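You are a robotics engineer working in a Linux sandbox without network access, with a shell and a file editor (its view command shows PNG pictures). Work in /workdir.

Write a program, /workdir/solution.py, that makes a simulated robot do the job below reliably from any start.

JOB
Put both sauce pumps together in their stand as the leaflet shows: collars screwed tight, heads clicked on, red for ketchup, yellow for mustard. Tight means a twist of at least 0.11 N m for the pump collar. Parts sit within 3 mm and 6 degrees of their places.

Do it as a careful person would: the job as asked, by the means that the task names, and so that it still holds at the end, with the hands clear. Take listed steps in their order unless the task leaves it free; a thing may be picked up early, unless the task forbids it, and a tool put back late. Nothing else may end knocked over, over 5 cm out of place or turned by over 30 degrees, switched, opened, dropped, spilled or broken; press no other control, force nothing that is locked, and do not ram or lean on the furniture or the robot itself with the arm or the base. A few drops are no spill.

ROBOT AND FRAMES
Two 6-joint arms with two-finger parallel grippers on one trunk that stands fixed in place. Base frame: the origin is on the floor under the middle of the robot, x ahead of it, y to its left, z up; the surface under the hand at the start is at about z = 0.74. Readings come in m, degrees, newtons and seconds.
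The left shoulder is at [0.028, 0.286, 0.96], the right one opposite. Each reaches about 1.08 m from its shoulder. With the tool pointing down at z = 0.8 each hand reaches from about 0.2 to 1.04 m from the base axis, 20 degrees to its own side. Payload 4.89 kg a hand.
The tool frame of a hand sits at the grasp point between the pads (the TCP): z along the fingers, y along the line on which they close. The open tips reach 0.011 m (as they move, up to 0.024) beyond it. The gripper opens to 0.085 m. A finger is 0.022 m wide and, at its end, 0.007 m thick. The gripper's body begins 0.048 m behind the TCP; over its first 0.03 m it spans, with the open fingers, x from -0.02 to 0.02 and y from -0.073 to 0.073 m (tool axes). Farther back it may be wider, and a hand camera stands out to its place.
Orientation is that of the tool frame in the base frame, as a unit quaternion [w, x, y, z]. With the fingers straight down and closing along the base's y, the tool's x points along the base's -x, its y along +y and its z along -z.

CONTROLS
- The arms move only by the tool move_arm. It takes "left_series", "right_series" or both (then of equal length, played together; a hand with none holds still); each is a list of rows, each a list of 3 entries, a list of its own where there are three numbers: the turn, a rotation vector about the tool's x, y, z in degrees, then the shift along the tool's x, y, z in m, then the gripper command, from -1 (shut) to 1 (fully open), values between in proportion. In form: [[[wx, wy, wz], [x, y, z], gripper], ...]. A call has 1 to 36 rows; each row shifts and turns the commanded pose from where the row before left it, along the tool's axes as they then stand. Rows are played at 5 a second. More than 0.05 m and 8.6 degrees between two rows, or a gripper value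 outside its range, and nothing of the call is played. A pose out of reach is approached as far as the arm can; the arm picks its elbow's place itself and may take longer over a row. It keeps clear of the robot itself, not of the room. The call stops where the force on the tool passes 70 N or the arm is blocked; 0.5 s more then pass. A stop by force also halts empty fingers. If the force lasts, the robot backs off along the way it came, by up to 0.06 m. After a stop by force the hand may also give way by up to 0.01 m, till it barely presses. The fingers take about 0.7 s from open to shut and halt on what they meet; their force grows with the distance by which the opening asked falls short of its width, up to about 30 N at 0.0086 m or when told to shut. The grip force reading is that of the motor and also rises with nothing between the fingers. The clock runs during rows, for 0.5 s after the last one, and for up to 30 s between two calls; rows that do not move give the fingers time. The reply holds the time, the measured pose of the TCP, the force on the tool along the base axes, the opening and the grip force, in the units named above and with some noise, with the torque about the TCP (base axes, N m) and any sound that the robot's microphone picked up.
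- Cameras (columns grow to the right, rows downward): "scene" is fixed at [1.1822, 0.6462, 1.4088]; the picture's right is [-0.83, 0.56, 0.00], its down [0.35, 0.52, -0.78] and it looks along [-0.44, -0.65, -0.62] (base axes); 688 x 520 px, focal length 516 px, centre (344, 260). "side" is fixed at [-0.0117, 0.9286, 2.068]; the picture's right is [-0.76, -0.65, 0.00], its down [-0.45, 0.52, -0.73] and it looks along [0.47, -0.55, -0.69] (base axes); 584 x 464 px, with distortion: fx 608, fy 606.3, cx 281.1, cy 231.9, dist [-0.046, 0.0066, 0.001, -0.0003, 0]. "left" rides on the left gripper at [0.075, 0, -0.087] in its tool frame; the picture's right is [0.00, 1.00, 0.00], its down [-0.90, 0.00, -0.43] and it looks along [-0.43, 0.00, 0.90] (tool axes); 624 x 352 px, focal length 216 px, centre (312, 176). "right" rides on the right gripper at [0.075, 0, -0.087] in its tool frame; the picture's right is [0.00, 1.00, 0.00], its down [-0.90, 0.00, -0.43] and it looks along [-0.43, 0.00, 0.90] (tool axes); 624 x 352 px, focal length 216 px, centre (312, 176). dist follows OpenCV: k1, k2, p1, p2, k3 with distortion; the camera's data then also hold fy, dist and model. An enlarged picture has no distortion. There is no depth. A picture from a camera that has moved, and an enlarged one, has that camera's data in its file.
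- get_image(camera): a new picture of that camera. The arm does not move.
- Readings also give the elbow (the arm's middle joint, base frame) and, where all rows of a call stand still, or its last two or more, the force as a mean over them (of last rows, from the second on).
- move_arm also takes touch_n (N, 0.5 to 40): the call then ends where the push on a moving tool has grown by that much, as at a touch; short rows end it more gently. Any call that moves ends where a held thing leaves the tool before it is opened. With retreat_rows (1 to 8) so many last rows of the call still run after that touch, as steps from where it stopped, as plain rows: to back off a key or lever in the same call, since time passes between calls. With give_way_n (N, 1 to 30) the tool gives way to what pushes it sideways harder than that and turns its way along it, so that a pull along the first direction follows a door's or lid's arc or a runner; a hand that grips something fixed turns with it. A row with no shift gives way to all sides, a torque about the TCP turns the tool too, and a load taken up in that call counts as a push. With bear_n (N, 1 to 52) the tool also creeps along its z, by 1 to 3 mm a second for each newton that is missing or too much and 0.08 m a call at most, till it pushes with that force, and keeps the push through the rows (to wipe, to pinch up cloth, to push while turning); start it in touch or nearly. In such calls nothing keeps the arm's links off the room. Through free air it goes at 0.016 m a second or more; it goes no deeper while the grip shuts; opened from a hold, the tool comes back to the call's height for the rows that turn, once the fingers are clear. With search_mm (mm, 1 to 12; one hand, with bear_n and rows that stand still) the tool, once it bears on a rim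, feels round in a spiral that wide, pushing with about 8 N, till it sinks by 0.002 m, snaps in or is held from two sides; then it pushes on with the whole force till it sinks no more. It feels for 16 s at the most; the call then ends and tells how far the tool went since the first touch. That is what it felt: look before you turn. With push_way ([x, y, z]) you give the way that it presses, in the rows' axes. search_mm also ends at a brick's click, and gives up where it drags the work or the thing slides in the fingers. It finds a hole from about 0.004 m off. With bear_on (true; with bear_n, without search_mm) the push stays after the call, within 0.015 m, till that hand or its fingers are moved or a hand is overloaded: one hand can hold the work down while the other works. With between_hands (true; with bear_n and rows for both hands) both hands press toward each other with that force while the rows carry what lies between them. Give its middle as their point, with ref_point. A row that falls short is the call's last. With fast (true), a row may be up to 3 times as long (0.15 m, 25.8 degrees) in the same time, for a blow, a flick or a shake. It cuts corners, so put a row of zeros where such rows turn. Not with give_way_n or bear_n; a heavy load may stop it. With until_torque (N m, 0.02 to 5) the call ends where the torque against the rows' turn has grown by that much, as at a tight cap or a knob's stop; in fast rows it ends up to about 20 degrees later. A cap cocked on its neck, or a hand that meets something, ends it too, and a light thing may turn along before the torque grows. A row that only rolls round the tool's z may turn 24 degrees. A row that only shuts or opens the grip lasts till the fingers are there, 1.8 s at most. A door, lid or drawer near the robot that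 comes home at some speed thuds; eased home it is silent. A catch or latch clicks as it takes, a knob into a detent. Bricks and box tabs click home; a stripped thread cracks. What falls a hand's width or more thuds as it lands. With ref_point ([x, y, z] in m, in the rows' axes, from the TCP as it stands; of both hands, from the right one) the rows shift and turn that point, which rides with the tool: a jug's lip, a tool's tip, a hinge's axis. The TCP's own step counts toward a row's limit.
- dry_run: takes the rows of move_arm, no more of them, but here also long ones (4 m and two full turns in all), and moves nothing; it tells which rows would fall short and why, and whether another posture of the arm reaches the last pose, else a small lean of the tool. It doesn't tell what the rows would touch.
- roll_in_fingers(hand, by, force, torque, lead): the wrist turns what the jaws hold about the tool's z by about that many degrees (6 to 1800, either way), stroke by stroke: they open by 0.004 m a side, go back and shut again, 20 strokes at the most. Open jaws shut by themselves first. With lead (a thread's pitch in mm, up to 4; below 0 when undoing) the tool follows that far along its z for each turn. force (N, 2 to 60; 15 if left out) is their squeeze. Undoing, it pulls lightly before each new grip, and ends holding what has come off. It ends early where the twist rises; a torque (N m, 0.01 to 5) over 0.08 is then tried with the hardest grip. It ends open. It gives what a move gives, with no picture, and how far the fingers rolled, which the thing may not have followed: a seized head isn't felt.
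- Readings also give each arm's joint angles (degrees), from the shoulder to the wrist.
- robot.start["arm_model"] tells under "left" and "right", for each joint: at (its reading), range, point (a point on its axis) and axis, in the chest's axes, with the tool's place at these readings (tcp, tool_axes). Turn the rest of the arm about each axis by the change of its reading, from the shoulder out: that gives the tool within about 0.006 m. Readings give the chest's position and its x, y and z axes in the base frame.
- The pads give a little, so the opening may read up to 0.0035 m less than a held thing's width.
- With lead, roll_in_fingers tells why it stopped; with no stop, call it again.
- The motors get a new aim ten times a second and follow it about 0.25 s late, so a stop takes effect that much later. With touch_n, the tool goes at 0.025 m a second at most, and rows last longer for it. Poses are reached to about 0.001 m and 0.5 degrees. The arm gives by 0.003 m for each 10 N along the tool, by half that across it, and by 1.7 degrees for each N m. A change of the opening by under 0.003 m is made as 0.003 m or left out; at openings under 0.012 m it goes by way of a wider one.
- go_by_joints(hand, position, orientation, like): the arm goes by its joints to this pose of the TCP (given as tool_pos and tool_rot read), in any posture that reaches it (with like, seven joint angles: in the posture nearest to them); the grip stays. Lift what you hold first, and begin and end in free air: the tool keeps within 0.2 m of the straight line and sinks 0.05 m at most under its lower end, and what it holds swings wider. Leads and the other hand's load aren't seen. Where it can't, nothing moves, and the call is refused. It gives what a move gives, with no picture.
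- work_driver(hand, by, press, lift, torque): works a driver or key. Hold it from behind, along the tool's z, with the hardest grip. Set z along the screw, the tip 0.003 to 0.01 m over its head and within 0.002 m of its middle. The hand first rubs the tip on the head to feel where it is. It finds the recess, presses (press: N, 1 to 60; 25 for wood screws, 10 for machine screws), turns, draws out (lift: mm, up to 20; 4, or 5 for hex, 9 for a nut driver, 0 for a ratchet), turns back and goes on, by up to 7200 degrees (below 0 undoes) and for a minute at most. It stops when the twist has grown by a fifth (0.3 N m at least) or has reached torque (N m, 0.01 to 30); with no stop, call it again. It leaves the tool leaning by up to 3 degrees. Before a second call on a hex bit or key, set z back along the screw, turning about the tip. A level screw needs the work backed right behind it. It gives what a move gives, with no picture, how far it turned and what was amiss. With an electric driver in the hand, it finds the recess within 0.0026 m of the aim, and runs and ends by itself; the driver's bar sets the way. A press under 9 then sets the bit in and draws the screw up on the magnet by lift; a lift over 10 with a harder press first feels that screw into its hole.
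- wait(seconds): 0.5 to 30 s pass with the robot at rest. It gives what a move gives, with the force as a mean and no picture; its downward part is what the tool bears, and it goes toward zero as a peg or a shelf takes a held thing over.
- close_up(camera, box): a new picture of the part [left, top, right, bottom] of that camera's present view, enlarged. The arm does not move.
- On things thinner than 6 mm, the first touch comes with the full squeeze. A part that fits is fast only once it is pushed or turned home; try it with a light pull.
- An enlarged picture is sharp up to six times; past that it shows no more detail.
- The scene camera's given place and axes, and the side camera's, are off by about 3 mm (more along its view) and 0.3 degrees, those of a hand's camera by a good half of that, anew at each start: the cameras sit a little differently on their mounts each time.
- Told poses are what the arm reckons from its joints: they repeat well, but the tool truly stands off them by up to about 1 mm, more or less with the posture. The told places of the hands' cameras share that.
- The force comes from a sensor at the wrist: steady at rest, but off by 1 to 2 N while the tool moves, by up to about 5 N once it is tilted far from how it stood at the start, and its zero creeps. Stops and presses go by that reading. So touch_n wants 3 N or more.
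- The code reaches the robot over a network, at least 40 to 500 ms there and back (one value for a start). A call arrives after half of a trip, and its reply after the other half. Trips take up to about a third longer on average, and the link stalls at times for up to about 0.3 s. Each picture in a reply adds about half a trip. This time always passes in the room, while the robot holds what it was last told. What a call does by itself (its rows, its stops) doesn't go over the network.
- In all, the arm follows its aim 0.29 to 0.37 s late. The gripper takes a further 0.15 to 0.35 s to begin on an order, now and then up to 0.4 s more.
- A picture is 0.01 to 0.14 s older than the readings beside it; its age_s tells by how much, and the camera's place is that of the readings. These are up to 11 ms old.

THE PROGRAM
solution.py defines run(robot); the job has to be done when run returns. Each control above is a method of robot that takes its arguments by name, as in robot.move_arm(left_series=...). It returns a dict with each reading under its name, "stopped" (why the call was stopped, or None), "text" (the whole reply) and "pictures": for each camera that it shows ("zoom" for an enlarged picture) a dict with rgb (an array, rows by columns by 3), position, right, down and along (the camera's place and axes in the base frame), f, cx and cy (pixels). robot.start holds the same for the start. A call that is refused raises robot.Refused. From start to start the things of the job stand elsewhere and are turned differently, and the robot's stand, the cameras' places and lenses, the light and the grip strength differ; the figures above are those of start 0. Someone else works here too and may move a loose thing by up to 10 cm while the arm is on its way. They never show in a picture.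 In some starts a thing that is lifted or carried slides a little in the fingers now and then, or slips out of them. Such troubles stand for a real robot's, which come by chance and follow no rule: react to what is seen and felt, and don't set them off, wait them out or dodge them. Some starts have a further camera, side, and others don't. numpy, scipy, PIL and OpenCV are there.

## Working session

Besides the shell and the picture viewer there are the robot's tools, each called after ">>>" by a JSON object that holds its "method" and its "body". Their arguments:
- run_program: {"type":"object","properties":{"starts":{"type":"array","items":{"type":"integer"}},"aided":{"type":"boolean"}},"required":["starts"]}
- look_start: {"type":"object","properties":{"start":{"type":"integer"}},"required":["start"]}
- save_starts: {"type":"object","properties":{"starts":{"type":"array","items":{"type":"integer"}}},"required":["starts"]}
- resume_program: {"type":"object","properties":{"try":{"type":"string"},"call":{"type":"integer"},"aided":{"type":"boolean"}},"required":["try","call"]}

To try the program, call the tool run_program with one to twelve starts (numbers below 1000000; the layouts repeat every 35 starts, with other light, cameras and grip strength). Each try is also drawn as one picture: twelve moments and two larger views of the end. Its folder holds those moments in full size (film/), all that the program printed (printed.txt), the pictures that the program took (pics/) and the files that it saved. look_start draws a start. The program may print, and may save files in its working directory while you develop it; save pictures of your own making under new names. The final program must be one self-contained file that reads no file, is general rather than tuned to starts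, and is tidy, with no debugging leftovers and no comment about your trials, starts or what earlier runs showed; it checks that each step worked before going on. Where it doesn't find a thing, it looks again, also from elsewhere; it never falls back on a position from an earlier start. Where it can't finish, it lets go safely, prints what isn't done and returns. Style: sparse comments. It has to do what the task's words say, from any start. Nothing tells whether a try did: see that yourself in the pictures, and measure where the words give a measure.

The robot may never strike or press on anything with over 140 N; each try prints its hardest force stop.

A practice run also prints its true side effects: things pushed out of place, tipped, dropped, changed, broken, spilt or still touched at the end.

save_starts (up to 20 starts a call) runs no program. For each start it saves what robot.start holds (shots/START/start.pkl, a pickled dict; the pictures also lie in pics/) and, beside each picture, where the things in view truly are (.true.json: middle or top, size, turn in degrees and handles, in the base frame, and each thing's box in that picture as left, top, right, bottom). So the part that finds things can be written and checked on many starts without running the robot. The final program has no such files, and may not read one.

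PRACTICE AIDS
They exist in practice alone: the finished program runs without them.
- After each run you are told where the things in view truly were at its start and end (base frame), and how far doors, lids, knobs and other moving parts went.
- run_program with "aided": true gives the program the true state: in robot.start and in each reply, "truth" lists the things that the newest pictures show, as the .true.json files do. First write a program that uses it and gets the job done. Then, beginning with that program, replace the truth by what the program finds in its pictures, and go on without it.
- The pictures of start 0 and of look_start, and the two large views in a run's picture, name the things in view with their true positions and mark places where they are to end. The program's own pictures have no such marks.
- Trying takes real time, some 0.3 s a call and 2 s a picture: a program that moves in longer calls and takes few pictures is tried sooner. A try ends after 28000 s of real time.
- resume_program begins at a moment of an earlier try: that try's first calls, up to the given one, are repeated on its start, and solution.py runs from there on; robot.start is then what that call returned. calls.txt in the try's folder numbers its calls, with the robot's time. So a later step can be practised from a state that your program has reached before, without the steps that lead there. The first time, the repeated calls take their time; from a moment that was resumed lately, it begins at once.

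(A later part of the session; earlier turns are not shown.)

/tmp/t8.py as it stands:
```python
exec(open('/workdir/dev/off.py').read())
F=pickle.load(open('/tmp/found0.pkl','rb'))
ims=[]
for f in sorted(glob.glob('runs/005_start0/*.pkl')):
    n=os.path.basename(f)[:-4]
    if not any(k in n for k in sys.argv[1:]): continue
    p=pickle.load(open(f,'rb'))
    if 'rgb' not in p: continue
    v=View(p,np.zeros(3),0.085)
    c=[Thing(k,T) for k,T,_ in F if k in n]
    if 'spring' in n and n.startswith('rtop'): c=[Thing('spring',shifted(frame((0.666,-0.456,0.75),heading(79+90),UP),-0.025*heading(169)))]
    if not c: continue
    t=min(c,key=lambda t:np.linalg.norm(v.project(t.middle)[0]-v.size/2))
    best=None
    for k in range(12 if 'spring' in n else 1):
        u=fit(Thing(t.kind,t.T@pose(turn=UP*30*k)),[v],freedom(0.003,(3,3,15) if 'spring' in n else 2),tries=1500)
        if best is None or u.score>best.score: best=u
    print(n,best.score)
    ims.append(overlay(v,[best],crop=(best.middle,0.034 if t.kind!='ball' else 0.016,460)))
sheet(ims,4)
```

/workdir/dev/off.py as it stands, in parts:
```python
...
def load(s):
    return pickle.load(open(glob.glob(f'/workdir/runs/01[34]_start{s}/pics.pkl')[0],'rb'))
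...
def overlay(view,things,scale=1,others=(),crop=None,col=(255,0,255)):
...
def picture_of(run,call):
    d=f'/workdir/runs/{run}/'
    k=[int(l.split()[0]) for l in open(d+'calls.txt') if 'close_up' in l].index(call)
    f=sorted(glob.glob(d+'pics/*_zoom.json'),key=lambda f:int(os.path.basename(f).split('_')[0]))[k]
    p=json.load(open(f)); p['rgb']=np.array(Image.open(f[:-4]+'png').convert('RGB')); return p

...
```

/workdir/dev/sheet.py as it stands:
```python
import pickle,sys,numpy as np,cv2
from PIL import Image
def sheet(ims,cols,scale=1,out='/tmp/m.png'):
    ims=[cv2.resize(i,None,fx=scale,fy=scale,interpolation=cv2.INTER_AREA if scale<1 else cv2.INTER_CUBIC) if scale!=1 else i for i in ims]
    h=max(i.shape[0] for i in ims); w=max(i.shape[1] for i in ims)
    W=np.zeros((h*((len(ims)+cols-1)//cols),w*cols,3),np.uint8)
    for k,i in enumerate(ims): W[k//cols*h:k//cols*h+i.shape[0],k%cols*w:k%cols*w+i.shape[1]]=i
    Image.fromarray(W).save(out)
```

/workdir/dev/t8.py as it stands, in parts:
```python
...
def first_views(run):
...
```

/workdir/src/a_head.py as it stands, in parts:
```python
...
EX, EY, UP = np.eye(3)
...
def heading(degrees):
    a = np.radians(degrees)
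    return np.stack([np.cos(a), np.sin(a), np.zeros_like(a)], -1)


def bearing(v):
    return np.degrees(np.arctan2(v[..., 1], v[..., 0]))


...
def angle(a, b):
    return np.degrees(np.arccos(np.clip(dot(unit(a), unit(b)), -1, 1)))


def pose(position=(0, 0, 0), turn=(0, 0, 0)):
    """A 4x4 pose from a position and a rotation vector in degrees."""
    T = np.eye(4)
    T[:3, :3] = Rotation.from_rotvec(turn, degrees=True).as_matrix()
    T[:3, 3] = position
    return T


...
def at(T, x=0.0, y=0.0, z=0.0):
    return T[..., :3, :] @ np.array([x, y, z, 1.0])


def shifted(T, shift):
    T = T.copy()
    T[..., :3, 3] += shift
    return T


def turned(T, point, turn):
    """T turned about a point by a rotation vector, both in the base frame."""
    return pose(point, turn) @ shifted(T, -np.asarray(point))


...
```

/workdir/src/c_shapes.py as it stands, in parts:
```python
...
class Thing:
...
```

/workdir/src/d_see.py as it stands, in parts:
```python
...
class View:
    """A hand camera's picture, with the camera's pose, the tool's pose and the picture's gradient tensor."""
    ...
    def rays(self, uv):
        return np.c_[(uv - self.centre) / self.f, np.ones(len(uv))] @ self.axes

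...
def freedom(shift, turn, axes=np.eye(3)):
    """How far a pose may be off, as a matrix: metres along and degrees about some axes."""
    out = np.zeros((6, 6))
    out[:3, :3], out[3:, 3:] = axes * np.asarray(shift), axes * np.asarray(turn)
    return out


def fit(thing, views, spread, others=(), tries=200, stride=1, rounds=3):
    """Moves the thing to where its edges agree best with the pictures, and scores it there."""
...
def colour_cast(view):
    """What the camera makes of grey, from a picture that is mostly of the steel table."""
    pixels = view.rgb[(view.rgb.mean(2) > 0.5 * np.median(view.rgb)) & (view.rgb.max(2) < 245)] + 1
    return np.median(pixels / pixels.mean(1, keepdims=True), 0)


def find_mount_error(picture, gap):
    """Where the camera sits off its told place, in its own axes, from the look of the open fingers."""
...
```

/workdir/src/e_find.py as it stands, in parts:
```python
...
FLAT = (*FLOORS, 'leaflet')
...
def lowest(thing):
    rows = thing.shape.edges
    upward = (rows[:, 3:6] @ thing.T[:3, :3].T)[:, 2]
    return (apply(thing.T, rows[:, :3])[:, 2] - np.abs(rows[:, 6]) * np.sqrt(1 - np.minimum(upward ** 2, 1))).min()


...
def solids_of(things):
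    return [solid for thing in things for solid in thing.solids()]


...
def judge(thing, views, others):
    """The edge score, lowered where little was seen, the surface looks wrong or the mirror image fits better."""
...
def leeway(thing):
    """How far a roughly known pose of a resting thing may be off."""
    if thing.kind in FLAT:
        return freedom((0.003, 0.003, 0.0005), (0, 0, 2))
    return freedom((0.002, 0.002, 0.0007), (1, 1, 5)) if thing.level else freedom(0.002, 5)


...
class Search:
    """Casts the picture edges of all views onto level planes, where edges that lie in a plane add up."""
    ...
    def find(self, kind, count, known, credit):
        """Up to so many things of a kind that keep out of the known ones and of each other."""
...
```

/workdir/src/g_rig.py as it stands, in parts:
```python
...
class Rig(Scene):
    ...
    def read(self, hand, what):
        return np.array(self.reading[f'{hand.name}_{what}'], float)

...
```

```bash
cd /workdir; ls runs/047_start1400 runs/047_start1400/film; python3 -c "
from PIL import Image
import glob
for f in sorted(glob.glob('runs/047_start1400/film/*'))[-3:]: print(f, Image.open(f).size)
print(Image.open('runs/047_start1400/film.png').size)"; ls runs/047_start1409/pics | wc -l
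```

```text
runs/047_start1400:
calls.txt
film
film.png
pics
printed.txt
solution.py

runs/047_start1400/film:
00_0s.png
01_25s.png
02_87s.png
03_127s.png
04_159s.png
05_203s.png
06_263s.png
07_328s.png
08_407s.png
09_574s.png
10_718s.png
11_873s.png
runs/047_start1400/film/09_574s.png (640, 400)
runs/047_start1400/film/10_718s.png (640, 400)
runs/047_start1400/film/11_873s.png (640, 400)
(1280, 1000)
872
```

View /workdir/runs/047_start1409/film.png

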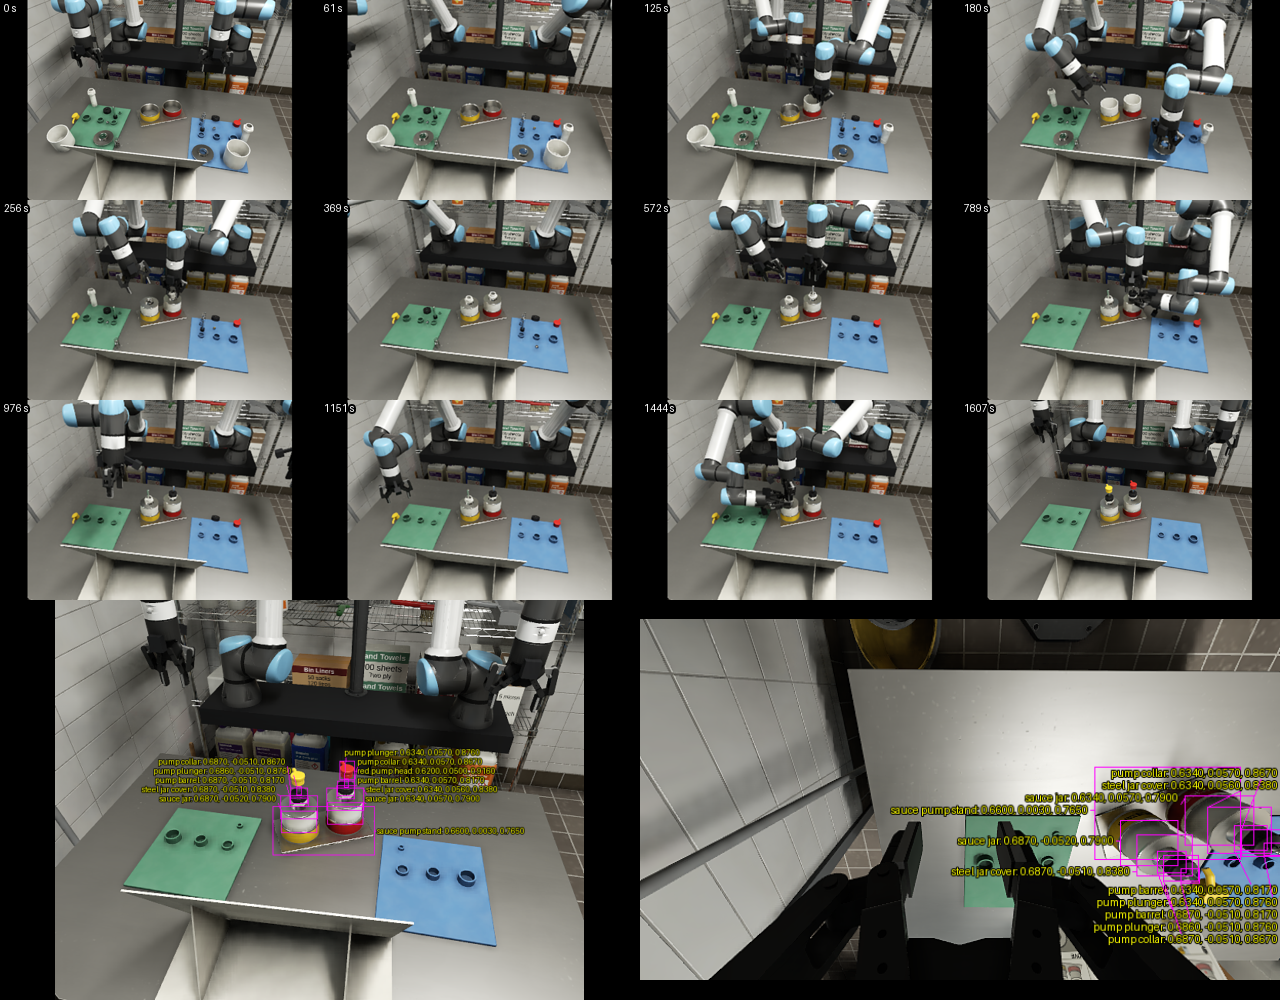

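```bash
cd /workdir; cat dev/t8.py; cat dev/t9.py; ls runs/047_start1409/pics | head -30; grep -n "" runs/047_start1409/calls.txt | sed -n '1,12p'
```

```text
exec(open('/workdir/dev/off.py').read())
from multiprocessing import Pool
def debug(*a): pass
def first_views(run):
    d=f'/workdir/runs/{run}/'
    calls=[int(l.split()[0]) for l in open(d+'calls.txt') if 'close_up' in l]
    P=[picture_of(run,c) for c in calls[:18]]
    me=[find_mount_error(p,0.0852)[0] for p in P[:2]]
    cast=[colour_cast(View({**json.load(open(d+f'pics/000_{n}.json')),'rgb':np.array(Image.open(d+f'pics/000_{n}.png').convert('RGB'))},np.zeros(3),0.085)) for n in SIDE]
    V=[View(p,me[k%2],0.0852,cast[k%2]) for k,p in enumerate(P[2:])]
    for k,v in enumerate(V): v.hand=v.hand+hand_solids(V[k^1].tool,0.085)
    return V
def one(run):
    V=first_views(run)
    se=Search(V,(0.37,-0.65),(1.17,0.65)); known=[]; msg=[]
    for kind in SEARCH_ORDER:
        n=1 if kind in FLAT else 2
        F=se.find(kind,n,known,lambda t:1); known+=F
        if kind in FLAT: msg.append(f'{kind[:3]} '+' '.join(f'{t.score:.2f}' for t in F)); continue
        def tag(t):
            far=distance(t.middle[None],solids_of([k for k in known if k.kind in FLOORS[:2]]),0.3)[0]
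            return f'{t.score:.2f}'+(f't{angle(t.axis,UP):.0f}' if angle(t.axis,UP)>4 else '')+(f'F{far*100:.0f}' if far>0.06 else '')
        rest=[t for t in se.tried if all(np.linalg.norm(t.middle-f.middle)>0.03 for f in F)]
        msg.append(f'{kind[:3]} '+' '.join(map(tag,F))+(' MISSING' if len(F)<n else '')+(f' ({tag(max(rest,key=lambda t:t.score))})' if rest else ''))
    return f'{run} '+'; '.join(msg)
if __name__=='__main__':
    S=sys.argv[1:]
    with Pool(2) as p:
        for m in p.imap(one,S): print(m,flush=True)
exec(open('/workdir/dev/t8.py').read().split('def one')[0])
def one(arg):
    run,want=arg.split(':')
    V=first_views(run); out=[run]
    se=Search(V,(0.37,-0.65),(1.17,0.65)); known=[]
    for kind in SEARCH_ORDER:
        n=1 if kind in FLAT else 2
        if want in kind:
            G=se.guesses(kind,n+(1 if kind in FLAT else 3),[t for t in known if t.kind in FLOORS]); O=solids_of(known)
            for t in G:
                b=t.middle; fit(t,V,leeway(t),O,100,2,2); s=t.score
                out.append(f'  {kind} {b*1000} -> {t.middle*1000} yaw {bearing(t.T[:3,0]):.0f} t{angle(t.axis,UP):.0f} s{s:.2f} seen {t.seen:.2f} j{judge(t,V,O):.2f}')
        F=se.find(kind,n,known,lambda t:1); known+=F
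        if want in kind:
            out.append('  found '+str([(t.middle*1000,round(t.score,2)) for t in F]))
            if kind!='left board': break
    return '\n'.join(out)
if __name__=='__main__':
    with Pool(2) as p:
        for m in p.imap(one,sys.argv[1:]): print(m,flush=True)
000_left.json
000_left.png
000_right.json
000_right.png
000_scene.json
000_scene.png
000_side.json
000_side.png
002_zoom.json
002_zoom.png
003_zoom.json
003_zoom.png
007_zoom.json
007_zoom.png
008_zoom.json
008_zoom.png
011_zoom.json
011_zoom.png
012_zoom.json
012_zoom.png
014_zoom.json
014_zoom.png
015_zoom.json
015_zoom.png
017_zoom.json
017_zoom.png
018_zoom.json
018_zoom.png
021_zoom.json
021_zoom.png
1:1 1.3 s move_arm
2:2 1.4 s close_up
3:3 1.6 s close_up
4:4 5.2 s move_arm
5:5 8.6 s move_arm
6:6 8.7 s close_up
7:7 8.8 s close_up
8:8 10.9 s move_arm
9:9 11.0 s close_up
10:10 11.2 s close_up
11:11 13.3 s move_arm
12:12 13.4 s close_up
```

```bash
cd /workdir; python3 - <<'E'
from PIL import Image
import glob
ims=[]
for s in range(1400,1412):
    f=sorted(glob.glob(f'runs/047_start{s}/film/*'))[-1]
    im=Image.open(f'runs/047_start{s}/film.png').convert('RGB')
    a=Image.open(f).convert('RGB')
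    ims.append(a)
W=Image.new('RGB',(4*400,3*330))
for k,a in enumerate(ims):
    W.paste(a.crop((170,110,430,325)).resize((400,330),Image.LANCZOS),((k%4)*400,(k//4)*330))
W.save('/tmp/ends.png')
E
```

```text
(no output)
```

View /tmp/ends.png

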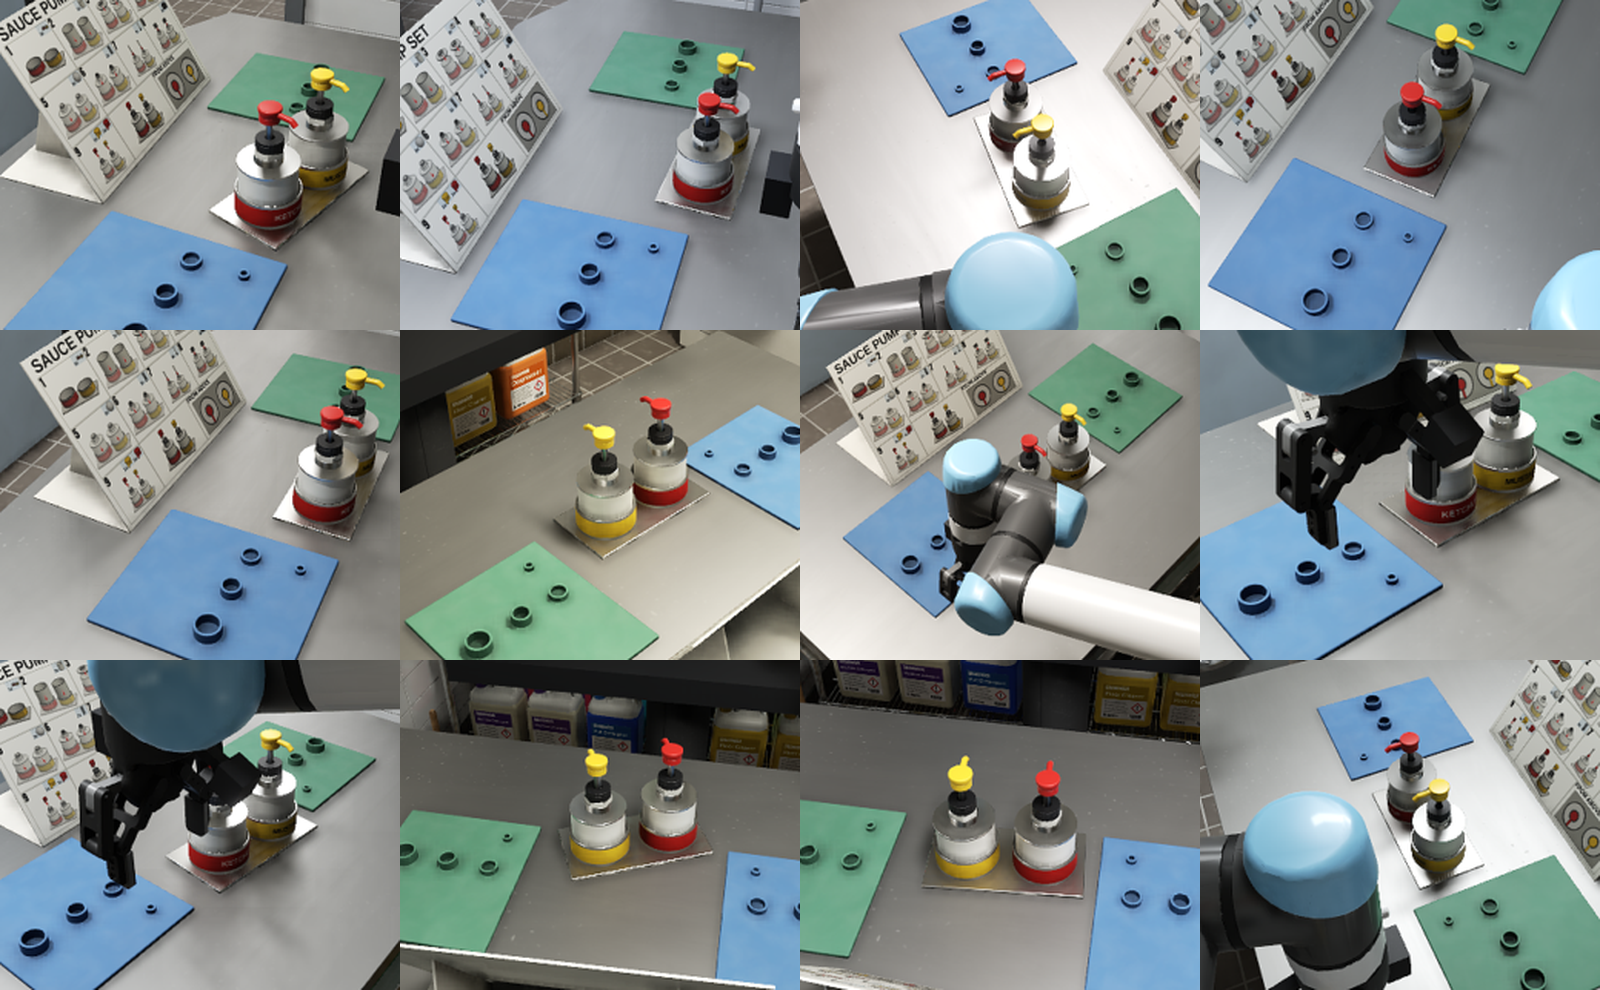

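```bash
cd /workdir; export OMP_NUM_THREADS=1; cat dev/off.py; python3 dev/t9.py 047_start1409:collar; python3 dev/t8.py 047_start1409; cat runs/047_start1409/printed.txt; awk '{print $2,$4}' runs/047_start1409/calls.txt | awk '{t=$1; if ($2=="close_up") printf "%s:%s ", NR, t}' | fold -w 200 | sed -n 8,30p
```

```text
import pickle,glob,sys,time,os
sys.path.insert(0,'/workdir/dev'); sys.path.insert(0,'/workdir')
from sheet import sheet
for _f in sorted(glob.glob('/workdir/src/[a-y]_*.py')): exec(compile(open(_f).read(),_f,'exec'))
np.set_printoptions(precision=2,suppress=True,linewidth=170)
NAMES={'sauce jar':'jar','steel jar cover':'cover','pump barrel':'barrel','valve ball':'ball','pump spring':'spring','pump plunger':'plunger','pump collar':'collar','red pump head':'head','yellow pump head':'head','sauce pump stand':'stand'}
def load(s):
    return pickle.load(open(glob.glob(f'/workdir/runs/01[34]_start{s}/pics.pkl')[0],'rb'))
STARTS=[0,2,3,4,5,7,8,9,12,15,19,25,28,30,34]
def tool_of(state,h):
    w,x,y,z=state[h+'_tool_rot']; T=pose(state[h+'_tool_pos']); T[:3,:3]=Rotation.from_quat([x,y,z,w]).as_matrix(); return T
def truths(P):
    out=[]
    for p in P:
        for t in p.get('truth') or []:
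            if not any(o['name']==t['name'] and np.linalg.norm(np.subtract(o['centre'],t['centre']))<0.004 for o in out): out.append(t)
    return out
def overlay(view,things,scale=1,others=(),crop=None,col=(255,0,255)):
    im=view.rgb.astype(np.uint8); o=np.zeros(2)
    if crop is not None:
        uv,d=view.project(crop[0]); r=int(crop[1]*view.f/d)
        o=np.round(uv-r); 
        im=cv2.warpAffine(im,np.array([[1,0,-o[0]],[0,1,-o[1]]],float),(2*r,2*r)); scale=crop[2]/(2*r)
    im=cv2.resize(im,None,fx=scale,fy=scale,interpolation=cv2.INTER_CUBIC)
    for t in things:
        for u,v in (contour(t,view,others)[1]-o+0.5)*scale-0.5: cv2.circle(im,(int(round(u)),int(round(v))),0 if scale<1.2 else 1,col,-1)
    return im
def residuals(t,views,groups,others=()):
    """median signed residual (mm, along 'outward' from the given ref) per edge group"""
    out=[]
    for g in groups:
        tt=Thing(t.kind,t.T,shape=Shape(t.shape.solids,[g],t.shape.height/MM))
        r=[]
        for v in views:
            pts,uv,nrm,gain,w=contour(tt,v,others)
            if len(pts)<3: continue
            E=Evidence(tt,[v],others,0.0015)
            if len(E.weight)!=len(pts): continue
            k=np.argmax(E.strength*np.exp(-0.5*(E.where/np.linalg.norm(gain,axis=1)[:,None]/0.0008)**2),1); i=np.arange(len(k))
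            r.append(np.c_[apply(inverse(t.T),pts),gain@t.T[:3,:3],E.where[i,k],E.strength[i,k]])
        out.append(np.vstack(r) if r else np.zeros((0,8)))
    return out
def views_of(P,tags=('survey',)):
    cal={p['hand']:mount_error(p,0.0852)[0] for p in P if p['tag']=='open'}
    out=[]
    for p in P:
        if p['tag'] in tags:
            v=View(p,cal[p['hand']],p['state'][p['hand']+'_finger_gap']); v.tag=p['tag']; v.name=p['hand']; out.append(v)
    return out
def from_truth(t):
    k=NAMES.get(t['name'])
    if k is None: return None
    c=np.array(t['centre']); H=SHAPES[k].height
    return k,c,t['tilt'],t['yaw']
def regress(r,circ=True):
    r=r[r[:,7]>0.3]
    if len(r)<10: return None
    rad=unit(r[:,:3]*(1,1,0)); A=np.c_[dot(r[:,3:6],rad),r[:,5]]*1e-3; b=r[:,6]; w=r[:,7]/np.linalg.norm(r[:,3:6],axis=1)*1000
    x=np.zeros(2)
    for i in range(8):
        e=(b-A@x)*1000/np.linalg.norm(r[:,3:6],axis=1); ww=w/(1+(e/0.3)**2)
        x=np.linalg.solve(A.T@(A*ww[:,None]**2)+np.eye(2)*1e-1,A.T@(b*ww**2))
    return x,np.median(np.abs(e)),len(r)

import json
from PIL import Image
def fitrec(run,n):
    d=f'/workdir/runs/{run}/'; R=pickle.load(open(d+f'fits/{n:03d}.pkl','rb')); V=[]
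    for call,name,eye,gap,me in R['views']:
        p=picture_of(run,call)
        v=View(p,me,gap); v.raw_eye=v.eye; v.eye=eye; v.name=name; V.append(v)
    for v in V: v.hand=v.hand+[s for o in V if o is not v for s in hand_solids(o.tool,0.06)[8:]]
    things=[Thing(k,T,c) for k,T,c in R['things']]
    me=min([t for t in things if t.kind==R['kind']],key=lambda t:np.linalg.norm(t.T-R['T']))
    R.update(V=V,thing=Thing(R['kind'],R['T']),others=solids_of([t for t in things if t is not me]),all=things)
    return R

def picture_of(run,call):
    d=f'/workdir/runs/{run}/'
    k=[int(l.split()[0]) for l in open(d+'calls.txt') if 'close_up' in l].index(call)
    f=sorted(glob.glob(d+'pics/*_zoom.json'),key=lambda f:int(os.path.basename(f).split('_')[0]))[k]
    p=json.load(open(f)); p['rgb']=np.array(Image.open(f[:-4]+'png').convert('RGB')); return p

def scene_of(run,call=None):
    fs=sorted(glob.glob(f'/workdir/runs/{run}/state/*.pkl'),key=lambda f:int(os.path.basename(f)[:-4]))
    S=pickle.load(open(fs[-1] if call is None else f'/workdir/runs/{run}/state/{call}.pkl','rb'))
    hands={}
    for n,d in S['hands'].items():
        hands[n]=Hand(n,d['aim']); vars(hands[n]).update(d)
    sc=Scene(hands); sc.things=[Thing(*t[:3]) for t in S['things']]
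    sc.pumps=[Pump(c) for c in WELLS]
    for p,d in zip(sc.pumps,S['pumps']): p.parts={k:sc.things[i] for k,i in d.items()}
    return sc
047_start1409
  collar [ 698.  -280.   756.5] -> [ 698.39 -279.12  756.8 ] yaw -0 t0 s0.40 seen 1.91 j0.37
  collar [648.  284.  756.5] -> [648.38 283.76 756.45] yaw -0 t0 s0.25 seen 1.79 j0.23
  collar [ 770.  -368.   756.5] -> [ 770.02 -368.03  756.48] yaw 0 t0 s0.17 seen 1.76 j0.16
  collar [ 772.  -286.   756.5] -> [ 772.54 -288.72  756.49] yaw 0 t0 s0.23 seen 2.05 j0.15
  collar [840.  614.  748.5] -> [839.57 614.61 748.53] yaw -0 t0 s0.09 seen 1.13 j0.08
  collar [ 698.   -280.    762.14] -> [ 698.04 -280.03  761.77] yaw 45 t15 s0.30 seen 1.90 j0.28
  collar [648.   284.   762.14] -> [648.16 283.87 761.99] yaw 0 t15 s0.21 seen 1.80 j0.19
  collar [576.    76.   754.14] -> [576.17  75.   753.9 ] yaw -0 t17 s0.16 seen 0.93 j0.14
  collar [744.   -68.   754.14] -> [742.95 -68.9  753.71] yaw -180 t16 s0.12 seen 1.63 j0.07
  collar [626.   -22.   762.14] -> [626.4  -22.68 762.18] yaw -0 t18 s0.13 seen 1.29 j0.11
  collar [704.   70.  767.8] -> [703.91  70.1  768.11] yaw 25 t93 s0.17 seen 1.76 j0.06
  collar [748.  -20.  759.8] -> [748.17 -20.05 759.63] yaw 25 t91 s0.12 seen 1.50 j0.04
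  collar [710.   58.  767.8] -> [709.83  57.98 767.91] yaw 25 t93 s0.17 seen 1.72 j0.06
  collar [742.  -34.  759.8] -> [739.39 -35.35 760.27] yaw 25 t87 s0.19 seen 1.02 j0.04
  collar [692.   68.  759.8] -> [691.22  67.68 760.24] yaw 27 t89 s0.16 seen 1.26 j0.06
  found [(array([ 698.39, -279.12,  756.8 ]), np.float64(0.37)), (array([648.38, 283.76, 756.45]), np.float64(0.23))]
047_start1409 lef 0.41; rig 0.29; sta 0.36; lea 0.46; jar 0.63t10F7 0.48 (0.35t92F10); cov 0.52 0.43; hea 0.56t24 0.42; bar 0.40 0.30 (0.25t92F8); col 0.37 0.23 (0.16); plu 0.40 0.40 (0.25t90F7); spr 0.36 0.25 (0.09); bal 0.45 0.40 (0.37)
Mishap: the ball could not be lined up as it was held.
Mishap: the collar is not where it was.
Mishap: the collar is not where it was.
Mishap: the collar is not where it was.
Mishap: the collar is not where it was.
Mishap: the collar is not where it was.
Mishap: the collar is not where it was.
Mishap: the collar is not where it was.
Mishap: no collar is to be seen.
Both pumps are assembled.
357:659.6 359:662.7 360:662.9 362:665.2 363:665.4 365:667.8 366:668.0 368:671.1 369:671.3 372:683.7 379:702.8 380:703.0 384:713.8 385:713.9 387:722.2 391:733.6 423:811.0 425:814.1 427:817.7 428:818.2 
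435:829.9 437:833.5 440:844.1 443:852.2 444:852.4 446:854.5 447:854.7 449:857.0 450:857.2 452:859.4 453:859.6 455:862.6 456:862.8 458:865.8 459:866.0 461:869.0 462:869.2 464:872.2 465:872.5 468:884.1 
469:884.3 471:886.4 472:886.6 474:889.0 475:889.1 477:891.3 478:891.5 480:894.5 481:894.7 483:897.7 484:897.9 486:900.9 487:901.1 489:904.1 490:904.3 493:919.8 496:926.6 497:926.8 499:929.0 500:929.1 
502:932.2 503:932.4 505:935.4 506:935.6 508:937.9 509:938.0 511:940.2 512:940.4 514:942.7 515:942.9 517:945.0 518:945.2 521:957.2 522:957.4 524:959.5 525:959.7 527:962.7 528:962.9 530:966.0 531:966.2 
533:969.2 534:969.4 536:972.4 537:972.6 539:975.6 540:975.8 542:978.9 543:979.1 546:994.2 549:1000.3 550:1000.5 552:1002.6 553:1002.8 555:1005.0 556:1005.2 558:1007.3 559:1007.5 561:1009.6 562:1009.8 
564:1012.0 565:1012.2 567:1015.2 568:1015.4 570:1018.4 571:1018.6 574:1031.5 575:1031.7 577:1033.9 578:1034.1 580:1037.1 581:1037.3 583:1040.4 584:1040.6 586:1043.6 587:1043.8 589:1046.8 590:1047.0 59
2:1049.2 593:1049.3 595:1051.5 596:1051.7 599:1065.7 602:1072.5 603:1072.7 605:1074.8 606:1075.0 608:1078.1 609:1078.2 611:1081.3 612:1081.5 614:1083.8 615:1084.0 617:1086.1 618:1086.3 620:1089.3 621:
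1089.5 623:1092.7 624:1092.9 627:1104.3 628:1104.5 630:1106.6 631:1106.8 633:1109.9 634:1110.1 636:1113.1 637:1113.3 639:1115.6 640:1115.8 642:1117.9 643:1118.1 645:1120.4 646:1120.6 648:1122.8 649:11
23.0 651:1151.4 654:1158.8 655:1159.0 657:1161.2 658:1161.4 660:1163.8 661:1164.0 663:1166.2 664:1166.3 666:1169.4 667:1169.6 669:1172.6 670:1172.8 672:1175.8 673:1176.0 675:1179.2 676:1179.3 679:1190
.9 680:1191.1 682:1193.3 683:1193.5 685:1196.5 686:1196.7 688:1198.8 689:1199.0 691:1202.1 692:1202.2 694:1205.3 695:1205.5 697:1207.8 698:1208.0 700:1210.1 701:1210.3 703:1222.8 706:1230.8 707:1231.0
 709:1233.2 710:1233.3 712:1236.4 713:1236.6 715:1239.6 716:1239.8 718:1242.2 719:1242.4 721:1244.7 722:1244.9 724:1247.2 725:1247.3 727:1249.5 728:1249.7 731:1262.4 732:1262.6 734:1264.8 735:1264.9 7
37:1268.0 738:1268.2 740:1271.2 741:1271.4 743:1273.7 744:1273.9 746:1276.0 747:1276.2 749:1278.8 750:1279.0 752:1281.1 753:1281.3 756:1294.4 757:1294.6 760:1302.2 761:1302.4 763:1305.4 764:1305.6 766
:1308.7 767:1308.8 769:1311.9 770:1312.1 772:1314.3 773:1314.5 775:1316.7 776:1316.9 778:1319.9 779:1320.1 781:1323.2 782:1323.4 785:1334.8 786:1335.0 788:1337.3 789:1337.5 791:1339.8 792:1340.0 794:1
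342.1 795:1342.3 797:1345.3 798:1345.5 800:1348.5 801:1348.7 803:1351.8 804:1352.0 806:1354.2 807:1354.4 810:1369.8 817:1386.8 818:1387.0 821:1391.1 822:1391.3 826:1402.1 827:1402.3 829:1410.7 833:142
2.3 855:1488.8 857:1492.3 859:1495.8 860:1496.2 867:1507.9 869:1511.6 872:1525.3 879:1543.7 880:1543.9 882:1546.0 883:1546.2 888:1558.2 889:1558.4 892:1566.7 899:1586.1 900:1586.3 902:1588.7 903:1588.
9 908:1600.7 909:1600.9 
```

```bash
cd /workdir; export OMP_NUM_THREADS=1; cat > /tmp/v.py <<'E'
exec(open('/workdir/dev/off.py').read())
run='047_start1409'
calls=[440,493,546,599,651,703,756,757,810]
ims=[]
for c in calls:
    p=picture_of(run,c); v=View(p,np.zeros(3),0.06)
    r=v.rays(np.array([v.centre]))[0]; hit=v.eye+r*(0.755-v.eye[2])/r[2]
    print(c,v.eye,hit)
    ims.append(cv2.resize(p['rgb'],(468,264)))
cv2.imwrite('/tmp/m.png',np.vstack([np.hstack(ims[i:i+3]) for i in (0,3,6)])[...,::-1])
E
python3 /tmp/v.py
```

```text
440 [ 0.71 -0.48  0.94] [ 0.71 -0.41  0.76]
493 [0.61 0.22 0.93] [0.65 0.29 0.76]
546 [ 0.68 -0.48  0.93] [ 0.68 -0.41  0.76]
599 [0.65 0.21 0.93] [0.65 0.29 0.76]
651 [ 0.8  -0.35  0.94] [ 0.73 -0.41  0.76]
703 [ 0.67 -0.1   0.94] [ 0.69 -0.13  0.76]
756 [ 0.58 -0.02  1.09] [ 0.61 -0.23  0.76]
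757 [0.65 0.16 1.09] [0.78 0.04 0.76]
810 [0.6  0.23 0.93] [0.65 0.29 0.76]
```

View /tmp/m.png

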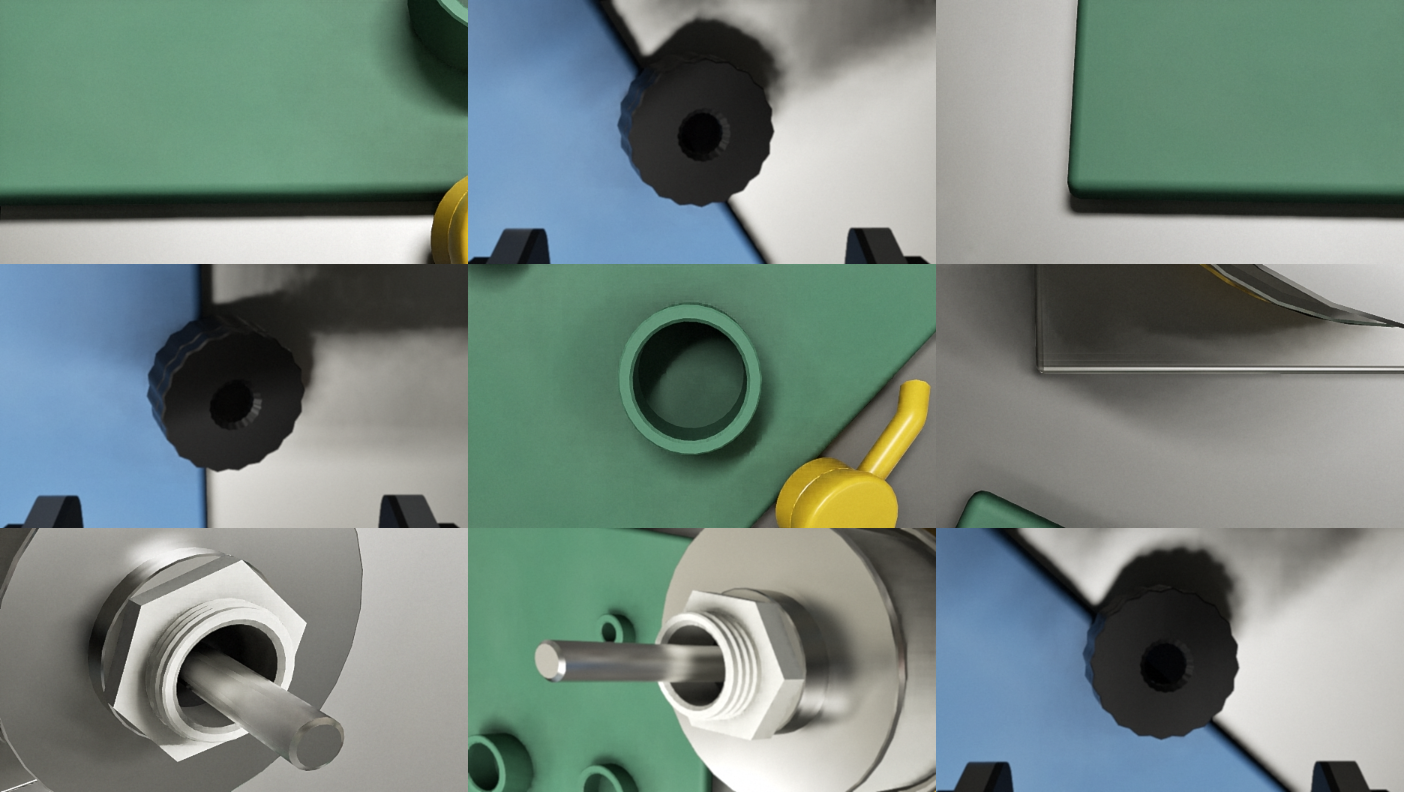

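```bash
cd /workdir; export OMP_NUM_THREADS=1; cat > /tmp/v.py <<'E'
exec(open('/workdir/dev/t8.py').read().split('def one')[0])
run='047_start1409'
V=first_views(run)
d=f'/workdir/runs/{run}/'
calls=[int(l.split()[0]) for l in open(d+'calls.txt') if 'close_up' in l]
me=find_mount_error(picture_of(run,calls[0]),0.0852)[0]
cast=colour_cast(View({**json.load(open(d+f'pics/000_left.json')),'rgb':np.array(Image.open(d+f'pics/000_left.png').convert('RGB'))},np.zeros(3),0.085))
se=Search(V,(0.37,-0.65),(1.17,0.65)); known=[]
for kind in FLAT: known+=se.find(kind,1,known,lambda t:1)
O=solids_of(known)
ims=[]
def show(tag,t,views): print(tag,t.middle*1000,f't{angle(t.axis,UP):.0f} b{bearing(t.axis):.0f} s{t.score:.2f} seen {t.seen:.2f} j{judge(t,views,O):.2f} low {lowest(t)*1000:.1f}')
for c in (493,599,810):
    v=View(picture_of(run,c),me,0.055,cast)
    for start in (pose((0.6484,0.2838,0.748)),):
        t=Thing('collar',start); spread=freedom((0.003,0.003,0.001),(1,1,5))
        fit(t,[v],spread,O,600); show(f'{c} level',t,[v]); ims.append(overlay(v,[t],0.75,O))
        best=None
        for way in range(0,360,45):
            u=Thing('collar',turned(start,at(start,z=0.0085),heading(way)*15)); u.T=shifted(u.T,-UP*0.002)
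            fit(u,[v],freedom((0.003,0.003,0.001),4),O,600); show(f'   {way}',u,[v])
            if best is None or u.score>best.score: best=u
        ims.append(overlay(v,[best],0.75,O))
        u=fit(Thing('collar',best.T),V,leeway(best),O,100,2,2); show('  survey',u,V)
cv2.imwrite('/tmp/m.png',np.vstack([np.hstack(ims[i:i+2]) for i in (0,2,4)])[...,::-1])
E
python3 /tmp/v.py
```

```text
493 level [647.4  282.72 756.42] t0 b-174 s0.23 seen 0.52 j0.18 low 747.9
   0 [648.1  284.16 754.48] t15 b-89 s0.27 seen 0.49 j0.21 low 741.1
   45 [648.04 283.77 754.56] t13 b-51 s0.20 seen 0.48 j0.15 low 741.7
   90 [648.64 284.3  754.45] t16 b-4 s0.17 seen 0.48 j0.13 low 740.8
   135 [646.65 280.71 754.42] t14 b49 s0.14 seen 0.48 j0.11 low 741.4
   180 [647.42 281.96 754.25] t14 b95 s0.20 seen 0.48 j0.15 low 741.4
   225 [648.55 282.89 754.46] t16 b139 s0.26 seen 0.48 j0.20 low 741.0
   270 [649.14 283.09 754.52] t18 b179 s0.37 seen 0.48 j0.28 low 740.4
   315 [648.35 284.46 754.29] t15 b-135 s0.29 seen 0.47 j0.22 low 741.0
  survey [648.54 283.66 752.89] t21 b179 s0.41 seen 1.51 j0.37 low 737.9
599 level [647.82 282.53 756.35] t0 b5 s0.20 seen 0.52 j0.16 low 747.8
   0 [647.75 284.32 754.44] t14 b-94 s0.24 seen 0.47 j0.18 low 741.4
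   45 [648.23 282.83 754.53] t15 b-48 s0.22 seen 0.48 j0.17 low 741.1
   90 [648.55 283.84 754.41] t15 b1 s0.17 seen 0.47 j0.13 low 741.3
   135 [648.05 283.79 754.51] t15 b45 s0.15 seen 0.48 j0.12 low 741.3
   180 [648.41 282.06 754.51] t15 b95 s0.15 seen 0.48 j0.12 low 741.2
   225 [648.63 282.26 754.49] t15 b138 s0.22 seen 0.47 j0.17 low 741.3
   270 [649.4  282.84 754.49] t18 b179 s0.38 seen 0.48 j0.29 low 740.4
   315 [648.47 284.03 754.61] t15 b-133 s0.25 seen 0.48 j0.19 low 741.2
  survey [648.56 283.64 752.92] t21 b179 s0.41 seen 1.51 j0.37 low 737.9
810 level [647.15 282.64 756.36] t0 b-167 s0.25 seen 0.52 j0.20 low 747.8
   0 [648.11 284.06 754.61] t14 b-94 s0.29 seen 0.47 j0.22 low 741.6
   45 [648.21 283.84 754.53] t15 b-49 s0.20 seen 0.48 j0.15 low 741.3
   90 [648.79 284.55 754.44] t15 b-1 s0.18 seen 0.47 j0.14 low 741.2
   135 [646.58 282.09 754.39] t15 b45 s0.15 seen 0.48 j0.11 low 741.2
   180 [647.2  281.75 754.29] t14 b93 s0.21 seen 0.47 j0.16 low 741.2
   225 [648.55 282.73 754.57] t15 b143 s0.28 seen 0.48 j0.21 low 741.4
   270 [649.05 282.82 754.71] t17 b179 s0.40 seen 0.48 j0.31 low 740.8
   315 [648.39 284.16 754.36] t15 b-135 s0.33 seen 0.47 j0.25 low 741.1
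  survey [648.57 283.64 752.98] t21 b179 s0.41 seen 1.51 j0.37 low 738.0
```

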